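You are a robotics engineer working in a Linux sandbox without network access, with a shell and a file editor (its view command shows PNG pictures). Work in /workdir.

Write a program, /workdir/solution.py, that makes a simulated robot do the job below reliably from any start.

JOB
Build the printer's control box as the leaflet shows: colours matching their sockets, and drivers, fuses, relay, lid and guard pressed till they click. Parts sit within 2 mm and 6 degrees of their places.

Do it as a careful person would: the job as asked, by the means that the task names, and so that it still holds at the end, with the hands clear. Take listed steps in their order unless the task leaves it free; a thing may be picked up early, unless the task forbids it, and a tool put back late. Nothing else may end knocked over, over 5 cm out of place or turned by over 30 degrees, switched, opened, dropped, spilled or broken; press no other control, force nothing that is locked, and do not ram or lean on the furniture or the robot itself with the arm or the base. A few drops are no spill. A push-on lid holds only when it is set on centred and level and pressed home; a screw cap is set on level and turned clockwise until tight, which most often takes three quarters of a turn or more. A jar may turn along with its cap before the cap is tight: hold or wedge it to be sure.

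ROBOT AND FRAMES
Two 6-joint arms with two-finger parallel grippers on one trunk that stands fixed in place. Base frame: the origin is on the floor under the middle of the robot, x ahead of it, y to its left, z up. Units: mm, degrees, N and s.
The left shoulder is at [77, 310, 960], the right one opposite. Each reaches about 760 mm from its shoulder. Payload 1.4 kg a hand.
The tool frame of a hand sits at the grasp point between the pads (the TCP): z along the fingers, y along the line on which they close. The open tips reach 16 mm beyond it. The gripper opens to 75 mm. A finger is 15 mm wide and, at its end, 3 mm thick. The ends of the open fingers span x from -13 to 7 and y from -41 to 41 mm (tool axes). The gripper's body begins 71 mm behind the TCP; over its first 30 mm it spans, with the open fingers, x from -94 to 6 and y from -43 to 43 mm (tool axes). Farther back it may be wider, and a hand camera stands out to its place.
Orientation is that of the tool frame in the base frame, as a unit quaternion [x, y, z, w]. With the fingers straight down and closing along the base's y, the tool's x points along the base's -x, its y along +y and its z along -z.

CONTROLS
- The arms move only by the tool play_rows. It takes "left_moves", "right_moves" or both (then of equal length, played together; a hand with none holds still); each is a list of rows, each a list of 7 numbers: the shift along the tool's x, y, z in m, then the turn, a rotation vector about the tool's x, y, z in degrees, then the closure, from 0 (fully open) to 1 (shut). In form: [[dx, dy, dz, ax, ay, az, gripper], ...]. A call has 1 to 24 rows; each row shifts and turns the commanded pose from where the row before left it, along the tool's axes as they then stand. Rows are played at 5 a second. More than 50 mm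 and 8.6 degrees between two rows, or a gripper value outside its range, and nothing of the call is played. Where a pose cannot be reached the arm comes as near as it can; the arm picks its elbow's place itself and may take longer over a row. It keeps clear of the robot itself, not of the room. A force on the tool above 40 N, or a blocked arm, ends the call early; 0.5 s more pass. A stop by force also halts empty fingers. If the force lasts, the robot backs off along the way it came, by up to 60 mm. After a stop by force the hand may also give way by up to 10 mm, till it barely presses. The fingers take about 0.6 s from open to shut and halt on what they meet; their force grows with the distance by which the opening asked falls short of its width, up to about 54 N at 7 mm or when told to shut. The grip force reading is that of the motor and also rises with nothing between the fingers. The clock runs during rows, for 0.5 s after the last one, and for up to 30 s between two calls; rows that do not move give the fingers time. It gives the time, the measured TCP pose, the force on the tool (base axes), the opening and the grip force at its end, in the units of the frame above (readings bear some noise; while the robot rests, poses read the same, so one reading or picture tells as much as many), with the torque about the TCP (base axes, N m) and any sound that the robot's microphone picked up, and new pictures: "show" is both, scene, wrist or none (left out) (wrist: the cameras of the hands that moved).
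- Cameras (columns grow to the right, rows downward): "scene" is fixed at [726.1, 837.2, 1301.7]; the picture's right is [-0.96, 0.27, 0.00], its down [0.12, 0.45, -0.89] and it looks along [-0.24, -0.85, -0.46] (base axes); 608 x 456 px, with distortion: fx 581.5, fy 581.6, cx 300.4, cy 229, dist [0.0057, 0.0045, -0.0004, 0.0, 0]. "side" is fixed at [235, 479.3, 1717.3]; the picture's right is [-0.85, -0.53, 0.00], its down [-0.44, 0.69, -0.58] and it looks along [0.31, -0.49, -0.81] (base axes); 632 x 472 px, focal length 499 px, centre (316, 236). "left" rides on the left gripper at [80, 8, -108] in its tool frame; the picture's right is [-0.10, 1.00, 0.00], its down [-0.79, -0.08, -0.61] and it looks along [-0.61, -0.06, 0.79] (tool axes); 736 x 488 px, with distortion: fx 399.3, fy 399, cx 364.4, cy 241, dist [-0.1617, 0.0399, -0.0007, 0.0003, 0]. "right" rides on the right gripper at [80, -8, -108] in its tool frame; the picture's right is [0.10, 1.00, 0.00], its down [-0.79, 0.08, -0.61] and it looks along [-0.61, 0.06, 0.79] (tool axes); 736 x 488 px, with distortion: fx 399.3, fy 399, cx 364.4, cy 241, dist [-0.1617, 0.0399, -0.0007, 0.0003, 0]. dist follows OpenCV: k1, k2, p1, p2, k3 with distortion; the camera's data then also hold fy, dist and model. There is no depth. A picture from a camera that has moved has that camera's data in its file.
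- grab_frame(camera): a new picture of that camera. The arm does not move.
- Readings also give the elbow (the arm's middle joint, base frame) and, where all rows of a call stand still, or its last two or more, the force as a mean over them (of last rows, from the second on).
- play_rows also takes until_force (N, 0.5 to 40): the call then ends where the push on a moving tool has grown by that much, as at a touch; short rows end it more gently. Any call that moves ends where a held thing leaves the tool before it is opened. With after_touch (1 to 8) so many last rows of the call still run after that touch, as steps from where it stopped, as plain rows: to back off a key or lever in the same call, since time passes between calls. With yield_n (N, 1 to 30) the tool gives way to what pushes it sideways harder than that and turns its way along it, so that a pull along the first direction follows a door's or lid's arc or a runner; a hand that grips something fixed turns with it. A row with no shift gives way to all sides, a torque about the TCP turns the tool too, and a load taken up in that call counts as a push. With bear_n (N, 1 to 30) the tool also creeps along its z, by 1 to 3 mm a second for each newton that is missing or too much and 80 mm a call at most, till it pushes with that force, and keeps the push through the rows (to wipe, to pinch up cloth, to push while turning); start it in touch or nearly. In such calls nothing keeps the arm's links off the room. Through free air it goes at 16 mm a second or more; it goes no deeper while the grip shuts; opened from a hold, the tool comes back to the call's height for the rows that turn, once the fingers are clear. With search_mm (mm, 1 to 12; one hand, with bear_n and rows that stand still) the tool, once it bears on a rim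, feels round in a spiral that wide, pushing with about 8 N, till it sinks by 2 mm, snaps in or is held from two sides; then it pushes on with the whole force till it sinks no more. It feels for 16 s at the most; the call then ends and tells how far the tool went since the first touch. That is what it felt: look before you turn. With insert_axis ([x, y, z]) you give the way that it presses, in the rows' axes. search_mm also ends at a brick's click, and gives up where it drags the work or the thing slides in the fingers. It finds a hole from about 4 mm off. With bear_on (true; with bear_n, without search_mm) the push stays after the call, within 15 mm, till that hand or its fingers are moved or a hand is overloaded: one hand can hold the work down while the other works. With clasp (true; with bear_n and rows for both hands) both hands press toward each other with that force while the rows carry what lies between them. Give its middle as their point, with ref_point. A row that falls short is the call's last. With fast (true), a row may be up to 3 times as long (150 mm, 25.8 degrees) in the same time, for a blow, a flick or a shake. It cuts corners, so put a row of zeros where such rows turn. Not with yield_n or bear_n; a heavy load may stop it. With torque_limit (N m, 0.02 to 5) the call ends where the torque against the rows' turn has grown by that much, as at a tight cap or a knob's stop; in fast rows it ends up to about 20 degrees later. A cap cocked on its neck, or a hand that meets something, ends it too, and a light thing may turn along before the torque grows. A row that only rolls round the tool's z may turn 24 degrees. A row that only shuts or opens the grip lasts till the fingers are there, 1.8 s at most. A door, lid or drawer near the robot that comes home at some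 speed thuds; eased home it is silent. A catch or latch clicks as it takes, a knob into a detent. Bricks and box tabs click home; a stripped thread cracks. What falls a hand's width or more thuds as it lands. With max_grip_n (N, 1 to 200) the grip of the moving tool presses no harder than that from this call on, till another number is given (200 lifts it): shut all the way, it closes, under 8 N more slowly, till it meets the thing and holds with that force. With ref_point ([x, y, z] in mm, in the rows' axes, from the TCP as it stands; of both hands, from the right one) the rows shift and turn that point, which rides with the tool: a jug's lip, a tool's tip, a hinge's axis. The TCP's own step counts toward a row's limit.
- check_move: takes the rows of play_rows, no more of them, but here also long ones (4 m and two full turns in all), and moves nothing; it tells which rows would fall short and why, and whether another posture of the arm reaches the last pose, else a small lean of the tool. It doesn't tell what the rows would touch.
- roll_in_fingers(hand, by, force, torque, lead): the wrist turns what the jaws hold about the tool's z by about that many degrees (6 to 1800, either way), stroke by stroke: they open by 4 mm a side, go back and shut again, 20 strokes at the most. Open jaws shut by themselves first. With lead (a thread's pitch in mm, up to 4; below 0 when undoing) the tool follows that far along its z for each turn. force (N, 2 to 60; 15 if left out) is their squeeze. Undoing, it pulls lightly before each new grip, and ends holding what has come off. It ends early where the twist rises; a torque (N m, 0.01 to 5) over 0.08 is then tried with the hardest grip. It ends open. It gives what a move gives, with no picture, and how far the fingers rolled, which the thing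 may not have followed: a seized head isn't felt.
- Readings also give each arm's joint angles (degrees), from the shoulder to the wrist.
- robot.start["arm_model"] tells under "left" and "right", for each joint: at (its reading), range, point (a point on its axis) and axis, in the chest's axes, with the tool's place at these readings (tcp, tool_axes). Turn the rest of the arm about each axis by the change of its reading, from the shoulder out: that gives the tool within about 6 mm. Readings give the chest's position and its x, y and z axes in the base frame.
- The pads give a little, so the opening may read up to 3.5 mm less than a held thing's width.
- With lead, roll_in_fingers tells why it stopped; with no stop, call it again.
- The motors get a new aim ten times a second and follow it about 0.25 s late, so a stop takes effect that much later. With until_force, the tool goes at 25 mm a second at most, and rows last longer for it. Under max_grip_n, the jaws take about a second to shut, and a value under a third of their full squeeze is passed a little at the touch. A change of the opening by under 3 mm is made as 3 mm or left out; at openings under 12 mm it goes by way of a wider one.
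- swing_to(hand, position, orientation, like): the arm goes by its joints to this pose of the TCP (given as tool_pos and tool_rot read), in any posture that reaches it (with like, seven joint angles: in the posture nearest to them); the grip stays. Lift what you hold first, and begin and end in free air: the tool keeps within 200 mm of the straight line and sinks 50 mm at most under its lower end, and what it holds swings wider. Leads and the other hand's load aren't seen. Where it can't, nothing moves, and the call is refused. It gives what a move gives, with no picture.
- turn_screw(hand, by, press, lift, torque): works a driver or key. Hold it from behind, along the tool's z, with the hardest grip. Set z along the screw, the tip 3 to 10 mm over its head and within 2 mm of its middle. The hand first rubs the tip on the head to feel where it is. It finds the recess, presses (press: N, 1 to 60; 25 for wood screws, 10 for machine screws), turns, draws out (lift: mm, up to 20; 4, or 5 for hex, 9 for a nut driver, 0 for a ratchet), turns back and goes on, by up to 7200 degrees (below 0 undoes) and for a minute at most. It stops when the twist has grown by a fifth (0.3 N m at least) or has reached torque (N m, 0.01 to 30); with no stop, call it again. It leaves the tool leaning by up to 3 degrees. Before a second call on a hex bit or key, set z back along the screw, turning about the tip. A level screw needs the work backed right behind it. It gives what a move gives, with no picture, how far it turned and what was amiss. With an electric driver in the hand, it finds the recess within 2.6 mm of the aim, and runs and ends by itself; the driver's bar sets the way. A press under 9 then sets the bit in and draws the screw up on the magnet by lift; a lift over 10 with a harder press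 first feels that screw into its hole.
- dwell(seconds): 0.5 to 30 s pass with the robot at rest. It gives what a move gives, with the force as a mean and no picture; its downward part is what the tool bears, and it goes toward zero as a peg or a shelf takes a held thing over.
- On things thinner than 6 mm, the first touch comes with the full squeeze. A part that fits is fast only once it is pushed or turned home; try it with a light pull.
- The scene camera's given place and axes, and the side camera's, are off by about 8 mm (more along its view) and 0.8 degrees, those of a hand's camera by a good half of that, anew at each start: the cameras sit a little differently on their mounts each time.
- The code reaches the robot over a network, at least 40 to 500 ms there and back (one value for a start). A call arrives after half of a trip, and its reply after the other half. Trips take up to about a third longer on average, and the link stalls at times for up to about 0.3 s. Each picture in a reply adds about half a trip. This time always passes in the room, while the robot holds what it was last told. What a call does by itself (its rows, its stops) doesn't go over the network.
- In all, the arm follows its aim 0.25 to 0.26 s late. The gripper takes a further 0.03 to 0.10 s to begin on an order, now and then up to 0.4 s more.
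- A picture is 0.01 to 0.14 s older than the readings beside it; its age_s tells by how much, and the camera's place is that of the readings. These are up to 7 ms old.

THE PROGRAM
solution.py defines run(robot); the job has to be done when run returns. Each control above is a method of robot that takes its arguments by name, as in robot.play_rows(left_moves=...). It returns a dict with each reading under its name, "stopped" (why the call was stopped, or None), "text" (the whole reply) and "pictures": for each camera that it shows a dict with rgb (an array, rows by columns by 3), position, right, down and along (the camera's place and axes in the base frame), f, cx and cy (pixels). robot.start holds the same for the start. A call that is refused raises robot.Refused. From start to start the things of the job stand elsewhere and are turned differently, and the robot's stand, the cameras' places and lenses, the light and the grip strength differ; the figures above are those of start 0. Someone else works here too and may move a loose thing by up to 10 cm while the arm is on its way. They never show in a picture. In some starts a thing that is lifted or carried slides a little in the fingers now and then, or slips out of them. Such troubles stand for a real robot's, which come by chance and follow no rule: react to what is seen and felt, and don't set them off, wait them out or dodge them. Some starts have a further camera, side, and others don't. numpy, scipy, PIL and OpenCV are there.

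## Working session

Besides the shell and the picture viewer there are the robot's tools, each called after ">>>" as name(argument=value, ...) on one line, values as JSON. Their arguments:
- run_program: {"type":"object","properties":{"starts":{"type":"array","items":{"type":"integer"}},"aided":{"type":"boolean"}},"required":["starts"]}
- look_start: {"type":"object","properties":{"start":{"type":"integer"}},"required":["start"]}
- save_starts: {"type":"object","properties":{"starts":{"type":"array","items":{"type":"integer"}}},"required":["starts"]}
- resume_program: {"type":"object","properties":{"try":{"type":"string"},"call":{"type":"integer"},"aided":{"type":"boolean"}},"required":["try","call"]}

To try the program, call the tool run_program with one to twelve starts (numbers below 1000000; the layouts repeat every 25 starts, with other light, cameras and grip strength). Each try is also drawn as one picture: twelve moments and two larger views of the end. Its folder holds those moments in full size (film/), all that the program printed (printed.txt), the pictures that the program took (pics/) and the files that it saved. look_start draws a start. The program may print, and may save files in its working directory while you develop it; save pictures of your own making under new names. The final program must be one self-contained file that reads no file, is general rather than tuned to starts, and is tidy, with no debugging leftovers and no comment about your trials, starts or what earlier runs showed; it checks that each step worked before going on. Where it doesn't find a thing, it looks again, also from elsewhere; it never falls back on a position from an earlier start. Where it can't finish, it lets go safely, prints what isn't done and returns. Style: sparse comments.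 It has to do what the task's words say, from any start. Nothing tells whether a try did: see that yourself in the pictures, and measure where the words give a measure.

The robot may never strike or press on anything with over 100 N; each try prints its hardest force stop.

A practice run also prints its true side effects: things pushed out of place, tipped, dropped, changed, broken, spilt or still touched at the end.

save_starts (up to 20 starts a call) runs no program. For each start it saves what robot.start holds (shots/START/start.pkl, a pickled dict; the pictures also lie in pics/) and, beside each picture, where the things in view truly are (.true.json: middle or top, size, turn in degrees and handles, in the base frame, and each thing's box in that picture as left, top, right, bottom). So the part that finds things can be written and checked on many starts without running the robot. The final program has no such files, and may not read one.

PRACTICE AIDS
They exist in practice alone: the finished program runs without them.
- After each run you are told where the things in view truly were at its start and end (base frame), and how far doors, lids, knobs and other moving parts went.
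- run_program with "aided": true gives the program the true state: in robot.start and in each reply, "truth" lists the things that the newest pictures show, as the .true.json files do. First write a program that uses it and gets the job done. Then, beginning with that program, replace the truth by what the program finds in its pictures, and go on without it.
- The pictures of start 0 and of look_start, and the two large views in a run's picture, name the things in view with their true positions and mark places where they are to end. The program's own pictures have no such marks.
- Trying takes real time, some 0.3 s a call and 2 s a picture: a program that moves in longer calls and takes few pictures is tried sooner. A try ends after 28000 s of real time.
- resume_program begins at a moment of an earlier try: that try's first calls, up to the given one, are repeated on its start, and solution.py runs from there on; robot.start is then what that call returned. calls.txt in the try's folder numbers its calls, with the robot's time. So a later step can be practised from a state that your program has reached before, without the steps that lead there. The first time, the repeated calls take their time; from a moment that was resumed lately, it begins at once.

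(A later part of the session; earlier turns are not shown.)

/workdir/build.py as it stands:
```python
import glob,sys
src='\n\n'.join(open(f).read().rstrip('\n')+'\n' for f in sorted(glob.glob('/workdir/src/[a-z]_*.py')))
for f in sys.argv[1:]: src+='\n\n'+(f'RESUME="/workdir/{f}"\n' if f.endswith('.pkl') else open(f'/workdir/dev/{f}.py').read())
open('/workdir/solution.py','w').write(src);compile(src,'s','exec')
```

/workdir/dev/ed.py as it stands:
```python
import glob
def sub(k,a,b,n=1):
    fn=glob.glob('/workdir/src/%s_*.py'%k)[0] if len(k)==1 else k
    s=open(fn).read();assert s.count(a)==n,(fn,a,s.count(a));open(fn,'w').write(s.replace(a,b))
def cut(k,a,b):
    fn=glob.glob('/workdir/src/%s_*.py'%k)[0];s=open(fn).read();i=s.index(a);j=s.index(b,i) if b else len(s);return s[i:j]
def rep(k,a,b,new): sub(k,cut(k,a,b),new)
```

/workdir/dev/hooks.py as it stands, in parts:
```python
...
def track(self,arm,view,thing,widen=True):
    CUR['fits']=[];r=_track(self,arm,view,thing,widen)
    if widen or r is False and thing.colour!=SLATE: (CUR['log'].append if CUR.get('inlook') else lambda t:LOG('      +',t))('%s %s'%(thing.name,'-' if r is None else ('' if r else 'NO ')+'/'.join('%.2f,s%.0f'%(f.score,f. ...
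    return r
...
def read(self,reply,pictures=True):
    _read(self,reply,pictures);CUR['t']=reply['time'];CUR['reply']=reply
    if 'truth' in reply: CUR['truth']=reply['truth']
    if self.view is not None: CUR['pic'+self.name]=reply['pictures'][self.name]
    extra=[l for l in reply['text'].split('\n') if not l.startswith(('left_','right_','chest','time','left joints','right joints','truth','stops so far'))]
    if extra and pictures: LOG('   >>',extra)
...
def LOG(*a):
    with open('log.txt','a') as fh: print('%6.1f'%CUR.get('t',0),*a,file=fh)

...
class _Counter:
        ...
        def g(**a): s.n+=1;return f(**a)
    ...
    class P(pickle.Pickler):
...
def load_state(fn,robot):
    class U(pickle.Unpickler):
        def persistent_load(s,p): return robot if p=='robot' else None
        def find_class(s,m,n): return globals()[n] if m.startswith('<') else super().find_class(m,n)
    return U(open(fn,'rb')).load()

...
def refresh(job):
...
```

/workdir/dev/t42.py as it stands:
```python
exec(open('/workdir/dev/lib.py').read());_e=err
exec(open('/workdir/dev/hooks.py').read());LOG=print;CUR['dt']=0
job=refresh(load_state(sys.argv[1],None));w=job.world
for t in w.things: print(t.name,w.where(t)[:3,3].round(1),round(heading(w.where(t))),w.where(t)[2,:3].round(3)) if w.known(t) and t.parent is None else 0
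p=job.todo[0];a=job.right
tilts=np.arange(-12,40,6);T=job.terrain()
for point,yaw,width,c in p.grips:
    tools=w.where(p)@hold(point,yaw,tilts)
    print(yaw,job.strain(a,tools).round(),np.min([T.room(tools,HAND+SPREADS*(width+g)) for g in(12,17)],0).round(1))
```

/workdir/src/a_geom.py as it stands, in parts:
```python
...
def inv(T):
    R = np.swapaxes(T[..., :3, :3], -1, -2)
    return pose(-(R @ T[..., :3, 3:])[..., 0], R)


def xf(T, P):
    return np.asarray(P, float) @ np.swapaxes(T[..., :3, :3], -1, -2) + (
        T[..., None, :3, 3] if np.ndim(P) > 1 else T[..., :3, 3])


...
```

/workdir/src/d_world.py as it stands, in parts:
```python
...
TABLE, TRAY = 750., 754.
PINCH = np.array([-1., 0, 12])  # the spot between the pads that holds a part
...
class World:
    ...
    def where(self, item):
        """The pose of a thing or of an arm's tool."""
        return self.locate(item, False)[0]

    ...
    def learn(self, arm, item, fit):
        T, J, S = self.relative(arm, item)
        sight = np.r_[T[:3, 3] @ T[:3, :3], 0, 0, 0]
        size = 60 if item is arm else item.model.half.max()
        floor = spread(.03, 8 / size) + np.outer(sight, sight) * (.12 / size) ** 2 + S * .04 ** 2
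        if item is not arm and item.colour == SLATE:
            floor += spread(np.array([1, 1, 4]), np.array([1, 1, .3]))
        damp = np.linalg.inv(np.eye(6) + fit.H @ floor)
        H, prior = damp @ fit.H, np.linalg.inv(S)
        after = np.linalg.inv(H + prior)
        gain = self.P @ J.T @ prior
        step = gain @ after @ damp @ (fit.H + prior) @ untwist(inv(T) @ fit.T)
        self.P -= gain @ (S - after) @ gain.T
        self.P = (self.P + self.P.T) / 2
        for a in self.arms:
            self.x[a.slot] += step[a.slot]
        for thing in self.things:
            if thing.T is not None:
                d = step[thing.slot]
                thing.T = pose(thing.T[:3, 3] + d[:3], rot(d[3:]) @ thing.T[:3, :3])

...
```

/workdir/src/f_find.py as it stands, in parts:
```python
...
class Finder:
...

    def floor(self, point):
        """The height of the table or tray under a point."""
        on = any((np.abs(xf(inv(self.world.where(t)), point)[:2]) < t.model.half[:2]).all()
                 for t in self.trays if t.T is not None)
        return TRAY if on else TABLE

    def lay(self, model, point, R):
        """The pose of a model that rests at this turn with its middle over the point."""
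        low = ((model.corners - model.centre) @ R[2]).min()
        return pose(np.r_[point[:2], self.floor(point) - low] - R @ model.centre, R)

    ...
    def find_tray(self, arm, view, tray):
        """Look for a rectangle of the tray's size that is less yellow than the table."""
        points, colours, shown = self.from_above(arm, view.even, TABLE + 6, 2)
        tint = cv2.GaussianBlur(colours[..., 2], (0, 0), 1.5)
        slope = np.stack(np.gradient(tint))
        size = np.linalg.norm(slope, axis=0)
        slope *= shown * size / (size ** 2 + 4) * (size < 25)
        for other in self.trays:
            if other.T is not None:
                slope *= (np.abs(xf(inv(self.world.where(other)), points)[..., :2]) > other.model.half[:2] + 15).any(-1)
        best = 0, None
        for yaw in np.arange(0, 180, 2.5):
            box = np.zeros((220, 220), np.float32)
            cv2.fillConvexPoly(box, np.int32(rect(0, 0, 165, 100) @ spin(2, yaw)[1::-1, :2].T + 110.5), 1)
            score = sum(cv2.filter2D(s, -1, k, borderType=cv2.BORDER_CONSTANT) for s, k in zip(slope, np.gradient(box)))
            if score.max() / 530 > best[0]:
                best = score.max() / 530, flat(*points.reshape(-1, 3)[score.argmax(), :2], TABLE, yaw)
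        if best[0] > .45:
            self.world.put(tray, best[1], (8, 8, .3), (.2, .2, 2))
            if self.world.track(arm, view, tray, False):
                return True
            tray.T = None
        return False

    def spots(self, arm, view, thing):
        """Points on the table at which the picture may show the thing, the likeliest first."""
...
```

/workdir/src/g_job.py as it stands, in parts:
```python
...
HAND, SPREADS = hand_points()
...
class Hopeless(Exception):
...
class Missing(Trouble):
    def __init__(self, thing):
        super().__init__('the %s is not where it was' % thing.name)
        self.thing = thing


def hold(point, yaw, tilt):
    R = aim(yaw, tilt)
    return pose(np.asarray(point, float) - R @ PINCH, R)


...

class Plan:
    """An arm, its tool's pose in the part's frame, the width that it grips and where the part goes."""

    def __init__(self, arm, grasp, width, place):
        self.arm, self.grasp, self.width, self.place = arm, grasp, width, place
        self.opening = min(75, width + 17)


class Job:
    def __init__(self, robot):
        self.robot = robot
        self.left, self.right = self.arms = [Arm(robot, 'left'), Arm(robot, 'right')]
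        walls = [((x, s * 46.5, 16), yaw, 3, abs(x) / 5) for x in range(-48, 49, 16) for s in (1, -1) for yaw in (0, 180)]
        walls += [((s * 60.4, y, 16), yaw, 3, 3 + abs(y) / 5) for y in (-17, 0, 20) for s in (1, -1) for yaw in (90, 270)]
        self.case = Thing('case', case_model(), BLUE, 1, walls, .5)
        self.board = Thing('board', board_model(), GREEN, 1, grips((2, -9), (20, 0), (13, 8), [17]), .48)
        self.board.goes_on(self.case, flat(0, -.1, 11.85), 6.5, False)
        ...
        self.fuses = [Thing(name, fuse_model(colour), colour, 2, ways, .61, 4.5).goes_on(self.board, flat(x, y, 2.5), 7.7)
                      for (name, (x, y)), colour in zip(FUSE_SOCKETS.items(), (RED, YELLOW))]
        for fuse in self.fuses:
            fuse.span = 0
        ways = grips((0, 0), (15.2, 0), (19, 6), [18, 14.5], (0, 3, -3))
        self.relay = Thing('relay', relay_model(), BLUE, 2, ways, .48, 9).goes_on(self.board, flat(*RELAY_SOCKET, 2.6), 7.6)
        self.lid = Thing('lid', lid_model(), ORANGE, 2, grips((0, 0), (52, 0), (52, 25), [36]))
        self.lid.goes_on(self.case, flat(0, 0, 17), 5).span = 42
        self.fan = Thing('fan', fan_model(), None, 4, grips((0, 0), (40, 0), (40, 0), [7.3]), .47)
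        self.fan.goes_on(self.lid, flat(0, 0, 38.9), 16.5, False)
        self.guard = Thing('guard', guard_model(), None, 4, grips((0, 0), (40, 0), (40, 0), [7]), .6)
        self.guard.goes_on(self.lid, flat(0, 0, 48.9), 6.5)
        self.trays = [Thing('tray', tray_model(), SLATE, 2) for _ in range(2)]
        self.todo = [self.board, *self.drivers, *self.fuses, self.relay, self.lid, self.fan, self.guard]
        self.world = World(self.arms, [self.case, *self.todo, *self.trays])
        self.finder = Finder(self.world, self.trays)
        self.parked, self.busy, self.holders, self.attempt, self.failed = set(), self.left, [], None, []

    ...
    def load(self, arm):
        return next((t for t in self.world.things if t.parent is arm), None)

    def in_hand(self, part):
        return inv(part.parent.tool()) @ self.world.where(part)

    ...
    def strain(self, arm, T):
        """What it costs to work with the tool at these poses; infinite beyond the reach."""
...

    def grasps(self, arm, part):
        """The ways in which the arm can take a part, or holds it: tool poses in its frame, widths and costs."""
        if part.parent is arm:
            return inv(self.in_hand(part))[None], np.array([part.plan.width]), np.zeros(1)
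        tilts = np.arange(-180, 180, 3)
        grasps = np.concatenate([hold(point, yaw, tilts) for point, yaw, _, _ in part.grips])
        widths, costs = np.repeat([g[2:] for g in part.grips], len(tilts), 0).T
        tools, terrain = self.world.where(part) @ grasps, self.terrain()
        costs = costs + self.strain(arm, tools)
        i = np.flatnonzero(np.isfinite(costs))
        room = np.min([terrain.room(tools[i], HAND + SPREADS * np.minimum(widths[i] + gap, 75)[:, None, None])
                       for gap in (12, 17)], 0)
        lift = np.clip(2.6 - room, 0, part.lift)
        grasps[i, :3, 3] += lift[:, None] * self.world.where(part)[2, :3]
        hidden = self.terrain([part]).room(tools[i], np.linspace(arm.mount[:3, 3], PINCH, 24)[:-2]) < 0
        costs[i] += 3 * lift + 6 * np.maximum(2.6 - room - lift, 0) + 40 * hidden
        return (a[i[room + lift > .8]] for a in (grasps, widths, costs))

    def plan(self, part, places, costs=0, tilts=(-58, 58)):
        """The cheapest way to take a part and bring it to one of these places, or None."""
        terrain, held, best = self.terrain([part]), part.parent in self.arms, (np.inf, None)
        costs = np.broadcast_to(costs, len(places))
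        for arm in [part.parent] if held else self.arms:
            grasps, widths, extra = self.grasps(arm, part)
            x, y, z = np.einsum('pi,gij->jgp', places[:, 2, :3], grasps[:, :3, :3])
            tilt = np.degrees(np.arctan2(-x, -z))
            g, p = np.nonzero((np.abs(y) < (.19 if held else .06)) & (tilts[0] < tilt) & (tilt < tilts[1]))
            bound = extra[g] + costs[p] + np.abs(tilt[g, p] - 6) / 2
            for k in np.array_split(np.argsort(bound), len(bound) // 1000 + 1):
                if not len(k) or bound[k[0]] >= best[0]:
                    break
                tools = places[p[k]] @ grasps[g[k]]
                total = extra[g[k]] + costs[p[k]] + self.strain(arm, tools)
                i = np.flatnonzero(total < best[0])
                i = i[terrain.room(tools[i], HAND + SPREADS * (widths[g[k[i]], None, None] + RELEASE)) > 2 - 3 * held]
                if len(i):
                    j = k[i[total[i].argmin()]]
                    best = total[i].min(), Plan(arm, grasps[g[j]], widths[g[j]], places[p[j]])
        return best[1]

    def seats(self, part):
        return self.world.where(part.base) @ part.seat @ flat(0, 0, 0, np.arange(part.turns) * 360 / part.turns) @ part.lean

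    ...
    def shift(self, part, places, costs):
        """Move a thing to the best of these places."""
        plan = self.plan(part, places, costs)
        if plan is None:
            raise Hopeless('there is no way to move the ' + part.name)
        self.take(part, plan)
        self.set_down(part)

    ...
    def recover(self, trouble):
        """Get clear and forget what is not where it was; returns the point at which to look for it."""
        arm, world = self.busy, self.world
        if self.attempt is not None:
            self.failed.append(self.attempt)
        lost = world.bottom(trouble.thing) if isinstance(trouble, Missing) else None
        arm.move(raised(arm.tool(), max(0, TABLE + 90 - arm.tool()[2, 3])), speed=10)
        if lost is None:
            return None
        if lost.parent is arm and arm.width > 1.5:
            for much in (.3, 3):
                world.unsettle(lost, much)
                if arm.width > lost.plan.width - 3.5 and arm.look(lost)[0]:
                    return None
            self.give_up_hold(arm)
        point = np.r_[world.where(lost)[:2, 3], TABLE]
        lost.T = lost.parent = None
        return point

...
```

```bash
cd /workdir; python - <<'E'
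exec(open('/workdir/dev/ed.py').read())
# height as a measurement
sub('d',"""        self.P = (self.P + self.P.T) / 2
        for a in self.arms:
            self.x[a.slot] += step[a.slot]
""","""        self.advance(step)

    def level(self, thing, z):
        \"\"\"Learn the height of a thing.\"\"\"
        i = thing.slot[2]
        gain = self.P[:, i] / (self.P[i, i] + .4 ** 2)
        self.P -= np.outer(gain, self.P[i])
        self.advance(gain * (z - thing.T[2, 3]))

    def advance(self, step):
        self.P = (self.P + self.P.T) / 2
        for a in self.arms:
            self.x[a.slot] += step[a.slot]
""")
sub('f',"""            if self.world.track(arm, view, tray, False):
                return True
""","""            if self.world.track(arm, view, tray, False):
                for thing in self.world.things:
                    if thing.T is not None and thing not in self.trays and self.floor(thing.T[:3, 3], [tray]) > TABLE:
                        self.world.level(thing, self.lay(thing.model, thing.T[:3, 3], thing.T[:3, :3])[2, 3])
                return True
""")
sub('f',"""    def floor(self, point):
        \"\"\"The height of the table or tray under a point.\"\"\"
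        on = any((np.abs(xf(inv(self.world.where(t)), point)[:2]) < t.model.half[:2]).all()
                 for t in self.trays if t.T is not None)
""","""    def floor(self, point, trays=None):
        \"\"\"The height of the table or tray under a point.\"\"\"
        on = any((np.abs(xf(inv(self.world.where(t)), point)[:2]) < t.model.half[:2]).all()
                 for t in trays or self.trays if t.T is not None)
""")
rep('g','class Plan:','class Job:','''class Plan:
    """An arm, its tool's pose in the part's frame, the width that it grips, its opening and where the part goes."""

    def __init__(self, arm, grasp, width, opening, place):
        self.arm, self.grasp, self.width, self.opening, self.place = arm, grasp, width, opening, place


''')
rep('g','    def grasps(self','    def plan(self','''    def grasps(self, arm, part):
        """The ways in which the arm can take a part, or holds it: tool poses in its frame, widths, openings, costs."""
        if part.parent is arm:
            return (np.array([a]) for a in (inv(self.in_hand(part)), part.plan.width, part.plan.opening, 0))
        tilts = np.arange(-180, 180, 3)
        grasps = np.concatenate([hold(point, yaw, tilts) for point, yaw, _, _ in part.grips])
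        widths, costs = np.repeat([g[2:] for g in part.grips], len(tilts), 0).T
        tools, terrain = self.world.where(part) @ grasps, self.terrain()
        costs = costs + self.strain(arm, tools)
        grasps, tools, widths, costs = (a[np.isfinite(costs)] for a in (grasps, tools, widths, costs))
        rooms = [terrain.room(tools, HAND + SPREADS * (widths + gap)[:, None, None]) for gap in (6, 9, 12, 17)]
        narrow = np.min(rooms[2:], 0) < np.minimum(np.min(rooms[:2], 0) - 1, 1)
        room = np.where(narrow, np.min(rooms[:2], 0), np.min(rooms[2:], 0))
        lift = np.clip(2.6 - room, 0, part.lift)
        grasps[:, :3, 3] += lift[:, None] * self.world.where(part)[2, :3]
        hidden = self.terrain([part]).room(tools, np.linspace(arm.mount[:3, 3], PINCH, 24)[:-2]) < 0
        costs += 3 * lift + 6 * np.maximum(2.6 - room - lift, 0) + 40 * hidden + 15 * narrow
        return (a[room + lift > .8] for a in (grasps, widths, widths + np.where(narrow, 9, 17), costs))

''')
sub('g',"grasps, widths, extra = self.grasps","grasps, widths, openings, extra = self.grasps")
sub('g',"widths[g[j]], places[p[j]])","widths[g[j]], openings[g[j]], places[p[j]])")
sub('g',"[7.3]), .47)","[7.3]), .47, 3.5)")
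sub('g',"[7]), .6)","[7]), .6, 3.5)")
sub('g',"""            raise Hopeless('there is no way to move the ' + part.name)
""","""            raise Missing(part, 'cannot be moved from where it seems to be')
""")
sub('g',"""    def __init__(self, thing):
        super().__init__('the %s is not where it was' % thing.name)
""","""    def __init__(self, thing, why='is not where it was'):
        super().__init__('the %s %s' % (thing.name, why))
""")
sub('g',"isinstance(trouble, Missing) else None","isinstance(trouble, Missing) else self.load(arm)")
E
python build.py show hooks; cat dev/core.py | head; python dev/t42.py runs/028_start19/state_380_guard.pkl >/dev/null; cat > dev/t46.py <<'E'
exec(open('/workdir/dev/lib.py').read());_e=err
exec(open('/workdir/dev/hooks.py').read());LOG=print;CUR['dt']=0
for fn in sys.argv[1:]:
    job=refresh(load_state(fn,None));p=job.todo[0]
    r=job.plan(p,job.seats(p),tilts=(-16,38))
    if r: print(r.opening,inv(r.grasp)[:3,3])
E
python dev/t46.py runs/028_start19/state_{380,341,313,095,169,195}*.pkl
```

```text
import glob,pickle,sys,time,json
for _f in sorted(glob.glob('/workdir/src/[a-z]_*.py')): exec(compile(open(_f).read(),_f,'exec'))
np.set_printoptions(precision=2,suppress=True,linewidth=170)
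exec(open('/workdir/dev/show.py').read())
PLAN guard right w 40 tilt 6 6 [-27.  56.  68.  57.  95.  82.] [ 39.  33.  94.  51.  83. -49.] to [370. -73. 814.] yaw -90 up 1.00 cpu 0.0
49 [ 0.07  0.01 22.05]
PLAN fan right w 40 tilt 6 6 [-21.  32. 113.  33.  84. -48.] [ 38.  34.  96.  49.  83. -49.] to [370. -74. 804.] yaw 90 up 1.00 cpu 0.0
57 [-0.09  0.   20.72]
PLAN lid right w 52 tilt 6 6 [ 2. 36. 98. 42. 89.  6.] [34. 35. 96. 46. 92. 36.] to [369. -73. 765.] yaw 90 up 1.00 cpu 0.0
69 [ 2.83  0.   48.5 ]
PLAN driver 1 left w 12 tilt 6 6 [15. 48. 82. 46. 93. 16.] [44. 56. 64. 58. 96. 48.] to [391. -34. 763.] yaw -90 up 1.00 cpu 0.0
29 [ 0.78  0.   28.91]
PLAN driver 4 left w 12 tilt 32 25 [ 13.  19. 139.  -8.  96.  12.] [ 55.  60.  56.  52. 113.  56.] to [ 392. -107.  763.] yaw -90 up 0.99 cpu 0.0
29 [ 8.26  0.   26.26]
PLAN red fuse left w 6.3 tilt 6 6 [  4.  34. 107.  35.  93.   5.] [47. 49. 77. 52. 96. 51.] to [350. -33. 763.] yaw 90 up 1.00 cpu 0.0
23.3 [ 0.62  0.   27.42]
```

>>> run_program(starts=[19,20,21,22,23,24,1,2,3,4])

```text
start 19: the program ran to its end; ended at 1055 s after 411 calls; force stops 0; side effects: none; picture: runs/029_start19/film.png
truly, at the start (base frame, mm): controller case middle [493.0, -100.0, 761.0], turned -89.0 degrees; main board middle [423.0, 89.0, 765.0], turned -94.0 degrees; case fan middle [363.0, -431.0, 759.0], turned 120.0 degrees; stepper driver middle [398.0, 231.0, 765.0], turned -94.0 degrees; stepper driver middle [395.0, 189.0, 765.0], turned -94.0 degrees; stepper driver middle [463.0, 227.0, 765.0], turned -94.0 degrees; stepper driver middle [460.0, 185.0, 765.0], turned -94.0 degrees; blade fuse middle [401.0, 279.0, 764.0], turned -94.0 degrees; blade fuse middle [466.0, 274.0, 764.0],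 turned -94.0 degrees; relay middle [402.0, -504.0, 762.0], turned -94.0 degrees; case lid middle [426.0, -277.0, 781.0], turned -92.0 degrees; fan guard middle [481.0, -489.0, 758.0], turned -17.0 degrees; lid tray middle [419.0, -354.0, 754.0], turned -92.0 degrees; board tray middle [424.0, 167.0, 755.0], turned -94.0 degrees; soldering iron middle [675.0, -340.0, 789.0], turned -90.0 degrees; soldering iron cord middle [656.0, -278.0, 756.0]
truly, at the end (base frame, mm): controller case middle [361.0, -70.0, 761.0], turned -91.0 degrees; main board middle [360.0, -70.0, 772.0], turned -90.0 degrees; case fan middle [360.0, -70.0, 811.0], turned -91.0 degrees; stepper driver middle [381.0, -106.0, 776.0], turned -90.0 degrees; stepper driver middle [381.0, -82.0, 776.0], turned -90.0 degrees; stepper driver middle [382.0, -58.0, 776.0], turned -90.0 degrees; stepper driver middle [381.0, -34.0, 776.0], turned -91.0 degrees; blade fuse middle [341.0, -32.0, 774.0], turned -90.0 degrees; blade fuse middle [340.0, -50.0, 774.0], turned -90.0 degrees; relay middle [340.0, -102.0, 776.0], turned -91.0 degrees; case lid middle [361.0, -70.0, 795.0], turned -91.0 degrees; fan guard middle [361.0, -70.0, 821.0], turned 179.0 degrees; lid tray middle [419.0, -354.0, 754.0], turned -92.0 degrees; red lead middle [433.0, -620.0, 752.0]; board tray middle [424.0, 167.0, 755.0], turned -94.0 degrees; battery cell middle [560.0, 390.0, 759.0], turned 0.0 degrees
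truly, parts that move: brass insert slides from 0 (shut) to 3 (open) mm: 0 at the start, 0 to 0 on the way, 0 at the end; cell charger test button slides from 0 (shut) to 3 (open) mm: -0 at the start, -0 to -0 on the way, -0 at the end
Again with the board: the case is not where it was.
The control box is built.
t 1054.4

start 20: the program ran to its end; ended at 1159 s after 397 calls; force stops 0; side effects: none; picture: runs/029_start20/film.png
truly, at the start (base frame, mm): controller case middle [506.0, 56.0, 761.0], turned 158.0 degrees; main board middle [430.0, 250.0, 765.0], turned -87.0 degrees; case fan middle [415.0, -333.0, 759.0], turned 97.0 degrees; stepper driver middle [387.0, 388.0, 765.0], turned -87.0 degrees; stepper driver middle [389.0, 346.0, 765.0], turned -87.0 degrees; stepper driver middle [452.0, 392.0, 765.0], turned -87.0 degrees; stepper driver middle [454.0, 350.0, 765.0], turned -87.0 degrees; blade fuse middle [384.0, 436.0, 764.0], turned -87.0 degrees; blade fuse middle [449.0, 440.0, 764.0], turned -87.0 degrees; relay middle [428.0, -249.0, 762.0], turned -140.0 degrees; case lid middle [430.0, -120.0, 781.0], turned -91.0 degrees; fan guard middle [492.0, -242.0, 758.0], turned 149.0 degrees; red lead middle [433.0, -470.0, 752.0]; board tray middle [420.0, 328.0, 755.0], turned -87.0 degrees; green lead middle [433.0, -538.0, 752.0]; red plug middle [524.0, -453.0, 755.0], turned 1.0 degrees
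truly, at the end (base frame, mm): controller case middle [363.0, 45.0, 761.0], turned -91.0 degrees; main board middle [363.0, 45.0, 772.0], turned -91.0 degrees; case fan middle [363.0, 44.0, 811.0], turned 89.0 degrees; stepper driver middle [384.0, 56.0, 776.0], turned -91.0 degrees; stepper driver middle [384.0, 8.0, 776.0], turned -90.0 degrees; stepper driver middle [385.0, 80.0, 776.0], turned -91.0 degrees; stepper driver middle [384.0, 32.0, 776.0], turned -91.0 degrees; blade fuse middle [343.0, 83.0, 774.0], turned -91.0 degrees; blade fuse middle [343.0, 65.0, 774.0], turned -91.0 degrees; relay middle [343.0, 13.0, 776.0], turned -92.0 degrees; case lid middle [363.0, 45.0, 795.0], turned -91.0 degrees; fan guard middle [363.0, 45.0, 821.0], turned -91.0 degrees; board tray middle [420.0, 328.0, 755.0], turned -86.0 degrees; red lead middle [433.0, -470.0, 752.0]; green lead middle [433.0, -538.0, 752.0]; red plug middle [524.0, -453.0, 755.0], turned 1.0 degrees
truly, parts that move: brass insert slides from 0 (shut) to 3 (open) mm: 0 at the start, 0 to 0 on the way, 0 at the end; test fan turns from 0 (shut) to 360 (open) degrees: 0 at the start, 0 to 0 on the way, 0 at the end
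Again with the lid: the lid lies elsewhere.
The control box is built.
t 1159.2

start 21: the program ran to its end; ended at 891 s after 277 calls; force stops 1, the hardest at 40 N; side effects: none; picture: runs/029_start21/film.png
truly, at the start (base frame, mm): controller case middle [438.0, 4.0, 761.0], turned 96.0 degrees; main board middle [443.0, 222.0, 765.0], turned -89.0 degrees; case fan middle [363.0, -398.0, 759.0], turned 142.0 degrees; stepper driver middle [407.0, 361.0, 765.0], turned -89.0 degrees; stepper driver middle [407.0, 319.0, 765.0], turned -89.0 degrees; stepper driver middle [472.0, 362.0, 765.0], turned -89.0 degrees; stepper driver middle [472.0, 320.0, 765.0], turned -89.0 degrees; blade fuse middle [406.0, 409.0, 764.0], turned -89.0 degrees; blade fuse middle [471.0, 410.0, 764.0], turned -89.0 degrees; relay middle [529.0, -366.0, 758.0], turned 84.0 degrees; case lid middle [381.0, -226.0, 781.0], turned -78.0 degrees; fan guard middle [434.0, -377.0, 758.0], turned -24.0 degrees; board tray middle [437.0, 300.0, 755.0], turned -89.0 degrees; lid tray middle [400.0, -265.0, 754.0], turned -91.0 degrees; brass insert middle [580.0, 340.0, 772.0], slid to 0.0 (shut 0.0, open 3.0); sensor block middle [580.0, 340.0, 761.0], turned -82.0 degrees
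truly, at the end (base frame, mm): controller case middle [380.0, 15.0, 761.0], turned -115.0 degrees; main board middle [380.0, 14.0, 772.0], turned -115.0 degrees; case fan middle [363.0, -398.0, 759.0], turned 142.0 degrees; stepper driver middle [404.0, 17.0, 776.0], turned -115.0 degrees; stepper driver middle [394.0, -5.0, 776.0], turned -115.0 degrees; stepper driver middle [384.0, -27.0, 776.0], turned -115.0 degrees; stepper driver middle [414.0, 38.0, 776.0], turned -115.0 degrees; blade fuse middle [378.0, 57.0, 774.0], turned -115.0 degrees; blade fuse middle [370.0, 41.0, 774.0], turned -115.0 degrees; relay middle [576.0, -439.0, 758.0], turned 84.0 degrees; case lid middle [381.0, -226.0, 781.0], turned -78.0 degrees; fan guard middle [434.0, -377.0, 758.0], turned -24.0 degrees; board tray middle [436.0, 299.0, 755.0], turned -89.0 degrees; lid tray middle [400.0, -265.0, 754.0], turned -91.0 degrees; red lead middle [433.0, -520.0, 752.0]; green lead middle [433.0, -588.0, 752.0]
truly, parts that move: brass insert slides from 0 (shut) to 3 (open) mm: 0 at the start, 0 to 0 on the way, 0 at the end; test fan turns from 0 (shut) to 360 (open) degrees: 0 at the start, 0 to 0 on the way, 0 at the end
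Again with the relay: the relay is not where it was.
Again with the relay: a pose is out of reach.
Again with the relay: the relay cannot be moved from where it seems to be.
Again with the relay: the relay cannot be moved from where it seems to be.
Again with the relay: the relay cannot be moved from where it seems to be.
Again with the relay: the relay cannot be moved from where it seems to be.
Again with the relay: the relay cannot be moved from where it seems to be.
Again with the relay: the relay cannot be moved from where it seems to be.
Stopped: too many mishaps with the relay.
Not done: relay, lid, fan, guard
t 891.1

start 22: the program ran to its end; ended at 1155 s after 461 calls; force stops 0; side effects: none; picture: runs/029_start22/film.png
truly, at the start (base frame, mm): controller case middle [623.0, 58.0, 761.0], turned 72.0 degrees; main board middle [501.0, 260.0, 765.0], turned -89.0 degrees; case fan middle [461.0, -336.0, 759.0], turned 78.0 degrees; stepper driver middle [465.0, 400.0, 765.0], turned -89.0 degrees; stepper driver middle [465.0, 358.0, 765.0], turned -89.0 degrees; stepper driver middle [530.0, 400.0, 765.0], turned -89.0 degrees; stepper driver middle [530.0, 358.0, 765.0], turned -89.0 degrees; blade fuse middle [464.0, 447.0, 764.0], turned -89.0 degrees; blade fuse middle [529.0, 448.0, 764.0], turned -89.0 degrees; relay middle [496.0, -391.0, 758.0], turned -177.0 degrees; case lid middle [525.0, -214.0, 781.0], turned 7.0 degrees; fan guard middle [556.0, -322.0, 758.0], turned 52.0 degrees; board tray middle [495.0, 338.0, 755.0], turned -89.0 degrees; red lead middle [533.0, -470.0, 752.0]; green lead middle [533.0, -538.0, 752.0]; blue lead middle [533.0, -606.0, 752.0]
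truly, at the end (base frame, mm): controller case middle [446.0, 29.0, 761.0], turned -90.0 degrees; main board middle [446.0, 28.0, 772.0], turned -90.0 degrees; case fan middle [446.0, 28.0, 811.0], turned 0.0 degrees; stepper driver middle [467.0, 64.0, 776.0], turned -91.0 degrees; stepper driver middle [467.0, 40.0, 776.0], turned -90.0 degrees; stepper driver middle [467.0, 16.0, 776.0], turned -90.0 degrees; stepper driver middle [467.0, -8.0, 776.0], turned -90.0 degrees; blade fuse middle [426.0, 66.0, 774.0], turned -90.0 degrees; blade fuse middle [426.0, 48.0, 774.0], turned -90.0 degrees; relay middle [426.0, -4.0, 776.0], turned 90.0 degrees; case lid middle [446.0, 29.0, 795.0], turned -90.0 degrees; fan guard middle [446.0, 29.0, 821.0], turned 0.0 degrees; board tray middle [495.0, 338.0, 755.0], turned -89.0 degrees; red lead middle [533.0, -470.0, 752.0]; green lead middle [533.0, -538.0, 752.0]; lid tray middle [518.0, -215.0, 754.0], turned -90.0 degrees
truly, parts that move: brass insert slides from 0 (shut) to 3 (open) mm: 0 at the start, 0 to 0 on the way, 0 at the end
The control box is built.
t 1155.0

start 23: the program ran to its end; ended at 886 s after 301 calls; force stops 0; side effects: none; picture: runs/029_start23/film.png
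truly, at the start (base frame, mm): controller case middle [546.0, -96.0, 761.0], turned -15.0 degrees; main board middle [450.0, 106.0, 765.0], turned -91.0 degrees; case fan middle [414.0, -445.0, 759.0], turned -132.0 degrees; stepper driver middle [418.0, 247.0, 765.0], turned -91.0 degrees; stepper driver middle [418.0, 205.0, 765.0], turned -91.0 degrees; stepper driver middle [483.0, 245.0, 765.0], turned -91.0 degrees; stepper driver middle [483.0, 203.0, 765.0], turned -91.0 degrees; blade fuse middle [420.0, 294.0, 764.0], turned -91.0 degrees; blade fuse middle [485.0, 293.0, 764.0], turned -91.0 degrees; relay middle [585.0, -549.0, 758.0], turned 55.0 degrees; case lid middle [473.0, -287.0, 781.0], turned -90.0 degrees; fan guard middle [514.0, -425.0, 758.0], turned -85.0 degrees; lid tray middle [468.0, -365.0, 754.0], turned -90.0 degrees; board tray middle [447.0, 184.0, 755.0], turned -91.0 degrees; battery cell middle [610.0, 390.0, 759.0], turned 0.0 degrees; battery cell middle [620.0, 425.0, 759.0], turned 0.0 degrees
truly, at the end (base frame, mm): controller case middle [397.0, -52.0, 761.0], turned -88.0 degrees; main board middle [397.0, -53.0, 772.0], turned -88.0 degrees; case fan middle [414.0, -445.0, 759.0], turned -132.0 degrees; stepper driver middle [418.0, -40.0, 776.0], turned -88.0 degrees; stepper driver middle [418.0, -64.0, 776.0], turned -88.0 degrees; stepper driver middle [419.0, -88.0, 776.0], turned -88.0 degrees; stepper driver middle [417.0, -16.0, 776.0], turned -88.0 degrees; blade fuse middle [376.0, -15.0, 774.0], turned -89.0 degrees; blade fuse middle [376.0, -33.0, 774.0], turned -88.0 degrees; relay middle [585.0, -549.0, 758.0], turned 55.0 degrees; case lid middle [473.0, -287.0, 781.0], turned -90.0 degrees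; fan guard middle [514.0, -425.0, 758.0], turned -85.0 degrees; lid tray middle [468.0, -365.0, 754.0], turned -90.0 degrees; board tray middle [446.0, 184.0, 755.0], turned -91.0 degrees; red lead middle [483.0, -620.0, 752.0]; battery cell middle [610.0, 390.0, 759.0], turned 0.0 degrees
truly, parts that move: brass insert slides from 0 (shut) to 3 (open) mm: 0 at the start, 0 to 0 on the way, 0 at the end
Again with the relay: the relay cannot be moved from where it seems to be.
Again with the relay: the relay cannot be moved from where it seems to be.
Again with the relay: the relay cannot be moved from where it seems to be.
Again with the relay: the relay cannot be moved from where it seems to be.
Again with the relay: the relay cannot be moved from where it seems to be.
Again with the relay: the relay cannot be moved from where it seems to be.
Again with the relay: the relay cannot be moved from where it seems to be.
Again with the relay: the relay cannot be moved from where it seems to be.
Stopped: too many mishaps with the relay.
Not done: relay, lid, fan, guard
t 885.9

start 24: the program ran to its end; ended at 1081 s after 377 calls; force stops 0; side effects: none; picture: runs/029_start24/film.png
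truly, at the start (base frame, mm): controller case middle [449.0, 8.0, 761.0], turned -36.0 degrees; main board middle [476.0, 251.0, 765.0], turned -95.0 degrees; case fan middle [517.0, -362.0, 759.0], turned 69.0 degrees; stepper driver middle [452.0, 393.0, 765.0], turned -95.0 degrees; stepper driver middle [449.0, 351.0, 765.0], turned -95.0 degrees; stepper driver middle [517.0, 388.0, 765.0], turned -95.0 degrees; stepper driver middle [514.0, 346.0, 765.0], turned -95.0 degrees; blade fuse middle [456.0, 441.0, 764.0], turned -95.0 degrees; blade fuse middle [521.0, 435.0, 764.0], turned -95.0 degrees; relay middle [445.0, -347.0, 762.0], turned -130.0 degrees; case lid middle [478.0, -181.0, 781.0], turned -94.0 degrees; fan guard middle [440.0, -284.0, 758.0], turned 9.0 degrees; board tray middle [477.0, 329.0, 755.0], turned -95.0 degrees; red lead middle [483.0, -470.0, 752.0]; green lead middle [483.0, -538.0, 752.0]; lid tray middle [468.0, -259.0, 754.0], turned -94.0 degrees
truly, at the end (base frame, mm): controller case middle [415.0, 28.0, 761.0], turned -89.0 degrees; main board middle [415.0, 28.0, 772.0], turned -89.0 degrees; case fan middle [415.0, 28.0, 811.0], turned 91.0 degrees; stepper driver middle [435.0, 65.0, 776.0], turned -89.0 degrees; stepper driver middle [436.0, 17.0, 776.0], turned -88.0 degrees; stepper driver middle [435.0, 41.0, 776.0], turned -89.0 degrees; stepper driver middle [436.0, -7.0, 776.0], turned -89.0 degrees; blade fuse middle [394.0, 66.0, 774.0], turned -89.0 degrees; blade fuse middle [395.0, 48.0, 774.0], turned -88.0 degrees; relay middle [396.0, -4.0, 776.0], turned 91.0 degrees; case lid middle [415.0, 28.0, 795.0], turned -89.0 degrees; fan guard middle [415.0, 28.0, 821.0], turned 1.0 degrees; red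 lead middle [483.0, -470.0, 752.0]; board tray middle [476.0, 328.0, 755.0], turned -94.0 degrees; lid tray middle [468.0, -259.0, 754.0], turned -94.0 degrees; green lead middle [483.0, -538.0, 752.0]
truly, parts that move: brass insert slides from 0 (shut) to 3 (open) mm: 0 at the start, 0 to 0 on the way, 0 at the end
Again with the relay: the relay is not where it was.
The control box is built.
t 1081.2

start 1: the program ran to its end; ended at 1114 s after 391 calls; force stops 0; side effects: none; picture: runs/029_start1/film.png
truly, at the start (base frame, mm): controller case middle [472.0, 55.0, 761.0], turned 102.0 degrees; main board middle [465.0, 253.0, 765.0], turned -93.0 degrees; case fan middle [420.0, -242.0, 759.0], turned -91.0 degrees; stepper driver middle [436.0, 394.0, 765.0], turned -93.0 degrees; stepper driver middle [435.0, 352.0, 765.0], turned -93.0 degrees; stepper driver middle [501.0, 391.0, 765.0], turned -93.0 degrees; stepper driver middle [500.0, 349.0, 765.0], turned -93.0 degrees; blade fuse middle [439.0, 442.0, 764.0], turned -93.0 degrees; blade fuse middle [504.0, 439.0, 764.0], turned -93.0 degrees; relay middle [458.0, -344.0, 762.0], turned 104.0 degrees; case lid middle [453.0, -110.0, 781.0], turned 126.0 degrees; fan guard middle [467.0, -410.0, 754.0], turned -113.0 degrees; lid tray middle [461.0, -205.0, 754.0], turned -91.0 degrees; board tray middle [464.0, 331.0, 755.0], turned -93.0 degrees; battery cell middle [610.0, 540.0, 759.0], turned 0.0 degrees; battery cell middle [620.0, 575.0, 759.0], turned 0.0 degrees
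truly, at the end (base frame, mm): controller case middle [426.0, 51.0, 761.0], turned -60.0 degrees; main board middle [426.0, 51.0, 772.0], turned -60.0 degrees; case fan middle [426.0, 50.0, 811.0], turned -150.0 degrees; stepper driver middle [426.0, 92.0, 776.0], turned -60.0 degrees; stepper driver middle [438.0, 72.0, 776.0], turned -59.0 degrees; stepper driver middle [450.0, 51.0, 776.0], turned -60.0 degrees; stepper driver middle [462.0, 30.0, 776.0], turned -60.0 degrees; blade fuse middle [389.0, 73.0, 774.0], turned -60.0 degrees; blade fuse middle [399.0, 58.0, 774.0], turned -60.0 degrees; relay middle [425.0, 13.0, 776.0], turned -60.0 degrees; case lid middle [426.0, 51.0, 795.0], turned 120.0 degrees; fan guard middle [426.0, 51.0, 821.0], turned -60.0 degrees; board tray middle [463.0, 331.0, 755.0], turned -92.0 degrees; red lead middle [483.0, -470.0, 752.0]; green lead middle [483.0, -538.0, 752.0]; lid tray middle [461.0, -205.0, 754.0], turned -91.0 degrees
truly, parts that move: brass insert slides from 0 (shut) to 3 (open) mm: 0 at the start, 0 to 0 on the way, 0 at the end
The control box is built.
t 1113.3

start 2: the program ran to its end; ended at 941 s after 377 calls; force stops 0; side effects: none; picture: runs/029_start2/film.png
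truly, at the start (base frame, mm): controller case middle [567.0, 1.0, 761.0], turned -83.0 degrees; main board middle [518.0, 208.0, 765.0], turned -88.0 degrees; case fan middle [478.0, -303.0, 759.0], turned -90.0 degrees; stepper driver middle [478.0, 347.0, 765.0], turned -88.0 degrees; stepper driver middle [480.0, 305.0, 765.0], turned -88.0 degrees; stepper driver middle [543.0, 349.0, 765.0], turned -88.0 degrees; stepper driver middle [545.0, 307.0, 765.0], turned -88.0 degrees; blade fuse middle [476.0, 394.0, 764.0], turned -88.0 degrees; blade fuse middle [541.0, 397.0, 764.0], turned -88.0 degrees; relay middle [542.0, -440.0, 758.0], turned 168.0 degrees; case lid middle [556.0, -204.0, 781.0], turned -95.0 degrees; fan guard middle [489.0, -368.0, 758.0], turned 8.0 degrees; board tray middle [510.0, 286.0, 755.0], turned -88.0 degrees; lid tray middle [518.0, -265.0, 754.0], turned -90.0 degrees
truly, at the end (base frame, mm): controller case middle [455.0, 25.0, 761.0], turned -89.0 degrees; main board middle [455.0, 25.0, 772.0], turned -88.0 degrees; case fan middle [455.0, 25.0, 811.0], turned -89.0 degrees; stepper driver middle [475.0, 62.0, 776.0], turned -88.0 degrees; stepper driver middle [476.0, 38.0, 776.0], turned -88.0 degrees; stepper driver middle [477.0, -11.0, 776.0], turned -88.0 degrees; stepper driver middle [477.0, 14.0, 776.0], turned -88.0 degrees; blade fuse middle [434.0, 62.0, 774.0], turned -88.0 degrees; blade fuse middle [435.0, 44.0, 774.0], turned -88.0 degrees; relay middle [436.0, -7.0, 776.0], turned 91.0 degrees; case lid middle [455.0, 25.0, 795.0], turned -89.0 degrees; fan guard middle [455.0, 25.0, 821.0], turned 1.0 degrees; lid tray middle [518.0, -265.0, 754.0], turned -90.0 degrees; board tray middle [510.0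, 286.0, 755.0], turned -88.0 degrees; red lead middle [533.0, -520.0, 752.0]; green lead middle [533.0, -588.0, 752.0]
truly, parts that move: brass insert slides from 0 (shut) to 3 (open) mm: 0 at the start, 0 to 0 on the way, 0 at the end; test fan turns from 0 (shut) to 360 (open) degrees: 0 at the start, 0 to 0 on the way, 0 at the end
The control box is built.
t 940.9

start 3: the program ran to its end; ended at 942 s after 388 calls; force stops 0; side effects: none; picture: runs/029_start3/film.png
truly, at the start (base frame, mm): controller case middle [398.0, 9.0, 761.0], turned 15.0 degrees; main board middle [431.0, 188.0, 765.0], turned -92.0 degrees; case fan middle [376.0, -298.0, 759.0], turned -92.0 degrees; stepper driver middle [402.0, 329.0, 765.0], turned -92.0 degrees; stepper driver middle [400.0, 287.0, 765.0], turned -92.0 degrees; stepper driver middle [467.0, 327.0, 765.0], turned -92.0 degrees; stepper driver middle [465.0, 285.0, 765.0], turned -92.0 degrees; blade fuse middle [404.0, 377.0, 764.0], turned -92.0 degrees; blade fuse middle [469.0, 374.0, 764.0], turned -92.0 degrees; relay middle [481.0, -391.0, 762.0], turned 153.0 degrees; case lid middle [426.0, -184.0, 781.0], turned -92.0 degrees; fan guard middle [478.0, -287.0, 758.0], turned 19.0 degrees; board tray middle [429.0, 266.0, 755.0], turned -92.0 degrees; brass insert middle [580.0, 340.0, 772.0], slid to 0.0 (shut 0.0, open 3.0); lid tray middle [418.0, -262.0, 754.0], turned -92.0 degrees; sensor block middle [580.0, 340.0, 761.0], turned -82.0 degrees
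truly, at the end (base frame, mm): controller case middle [373.0, 23.0, 761.0], turned -96.0 degrees; main board middle [373.0, 23.0, 772.0], turned -97.0 degrees; case fan middle [373.0, 23.0, 811.0], turned -96.0 degrees; stepper driver middle [398.0, 56.0, 776.0], turned -97.0 degrees; stepper driver middle [392.0, 8.0, 776.0], turned -97.0 degrees; stepper driver middle [395.0, 32.0, 776.0], turned -97.0 degrees; stepper driver middle [389.0, -15.0, 776.0], turned -96.0 degrees; blade fuse middle [357.0, 63.0, 774.0], turned -97.0 degrees; blade fuse middle [355.0, 45.0, 774.0], turned -97.0 degrees; relay middle [349.0, -7.0, 776.0], turned 83.0 degrees; case lid middle [373.0, 23.0, 795.0], turned -96.0 degrees; fan guard middle [373.0, 23.0, 821.0], turned 84.0 degrees; lid tray middle [418.0, -262.0, 754.0], turned -92.0 degrees; red lead middle [433.0, -520.0, 752.0]; board tray middle [430.0, 266.0, 755.0], turned -92.0 degrees; green lead middle [433.0, -588.0, 752.0]
truly, parts that move: brass insert slides from 0 (shut) to 3 (open) mm: 0 at the start, 0 to 0 on the way, 0 at the end; insert press knob slides from 0 (shut) to 75 (open) mm: -0 at the start, -0 to -0 on the way, -0 at the end; test fan turns from 0 (shut) to 360 (open) degrees: 0 at the start, 0 to 0 on the way, 0 at the end
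The control box is built.
t 941.8

start 4: the program ran to its end; ended at 1154 s after 391 calls; force stops 0; side effects: none; picture: runs/029_start4/film.png
truly, at the start (base frame, mm): controller case middle [611.0, -3.0, 761.0], turned 172.0 degrees; main board middle [533.0, 196.0, 765.0], turned -86.0 degrees; case fan middle [465.0, -396.0, 759.0], turned -164.0 degrees; stepper driver middle [489.0, 333.0, 765.0], turned -86.0 degrees; stepper driver middle [492.0, 291.0, 765.0], turned -86.0 degrees; stepper driver middle [554.0, 338.0, 765.0], turned -86.0 degrees; stepper driver middle [557.0, 296.0, 765.0], turned -86.0 degrees; blade fuse middle [486.0, 381.0, 764.0], turned -86.0 degrees; blade fuse middle [551.0, 385.0, 764.0], turned -86.0 degrees; relay middle [631.0, -351.0, 758.0], turned -66.0 degrees; case lid middle [510.0, -206.0, 781.0], turned -89.0 degrees; fan guard middle [548.0, -321.0, 758.0], turned -89.0 degrees; red lead middle [533.0, -520.0, 752.0]; lid tray middle [507.0, -284.0, 754.0], turned -89.0 degrees; green lead middle [533.0, -588.0, 752.0]; blue lead middle [533.0, -656.0, 752.0]
truly, at the end (base frame, mm): controller case middle [456.0, 26.0, 761.0], turned -90.0 degrees; main board middle [456.0, 26.0, 772.0], turned -90.0 degrees; case fan middle [465.0, -396.0, 759.0], turned -164.0 degrees; stepper driver middle [477.0, 62.0, 776.0], turned -91.0 degrees; stepper driver middle [476.0, 38.0, 776.0], turned -90.0 degrees; stepper driver middle [490.0, 263.0, 764.0], turned -92.0 degrees; stepper driver middle [477.0, 14.0, 776.0], turned -90.0 degrees; blade fuse middle [486.0, 381.0, 764.0], turned -86.0 degrees; blade fuse middle [551.0, 385.0, 764.0], turned -86.0 degrees; relay middle [631.0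, -351.0, 758.0], turned -66.0 degrees; case lid middle [461.0, -216.0, 781.0], turned -86.0 degrees; fan guard middle [548.0, -321.0, 758.0], turned -89.0 degrees; lid tray middle [507.0, -284.0, 754.0], turned -89.0 degrees; board tray middle [523.0, 273.0, 755.0], turned -86.0 degrees; red lead middle [533.0, -520.0, 752.0]; green lead middle [533.0, -588.0, 752.0]
truly, parts that move: brass insert slides from 0 (shut) to 3 (open) mm: 0 at the start, 0 to 0 on the way, 0 at the end
Again with the driver 4: the left arm was stopped: stopped in row 7 (left hand): the held thing left the tool; the commanded pose is now the measured one.
Again with the driver 4: the driver 4 is not where it was.
Again with the driver 4: the driver 4 is not where it was.
Again with the driver 4: the driver 4 is not where it was.
Again with the driver 4: the driver 4 is not where it was.
Again with the driver 4: the driver 4 is not where it was.
Again with the driver 4: the driver 4 is not where it was.
Again with the driver 4: the driver 4 is not where it was.
Stopped: too many mishaps with the driver 4.
Not done: driver 4, red fuse, yellow fuse, relay, lid, fan, guard
t 1154.2
```

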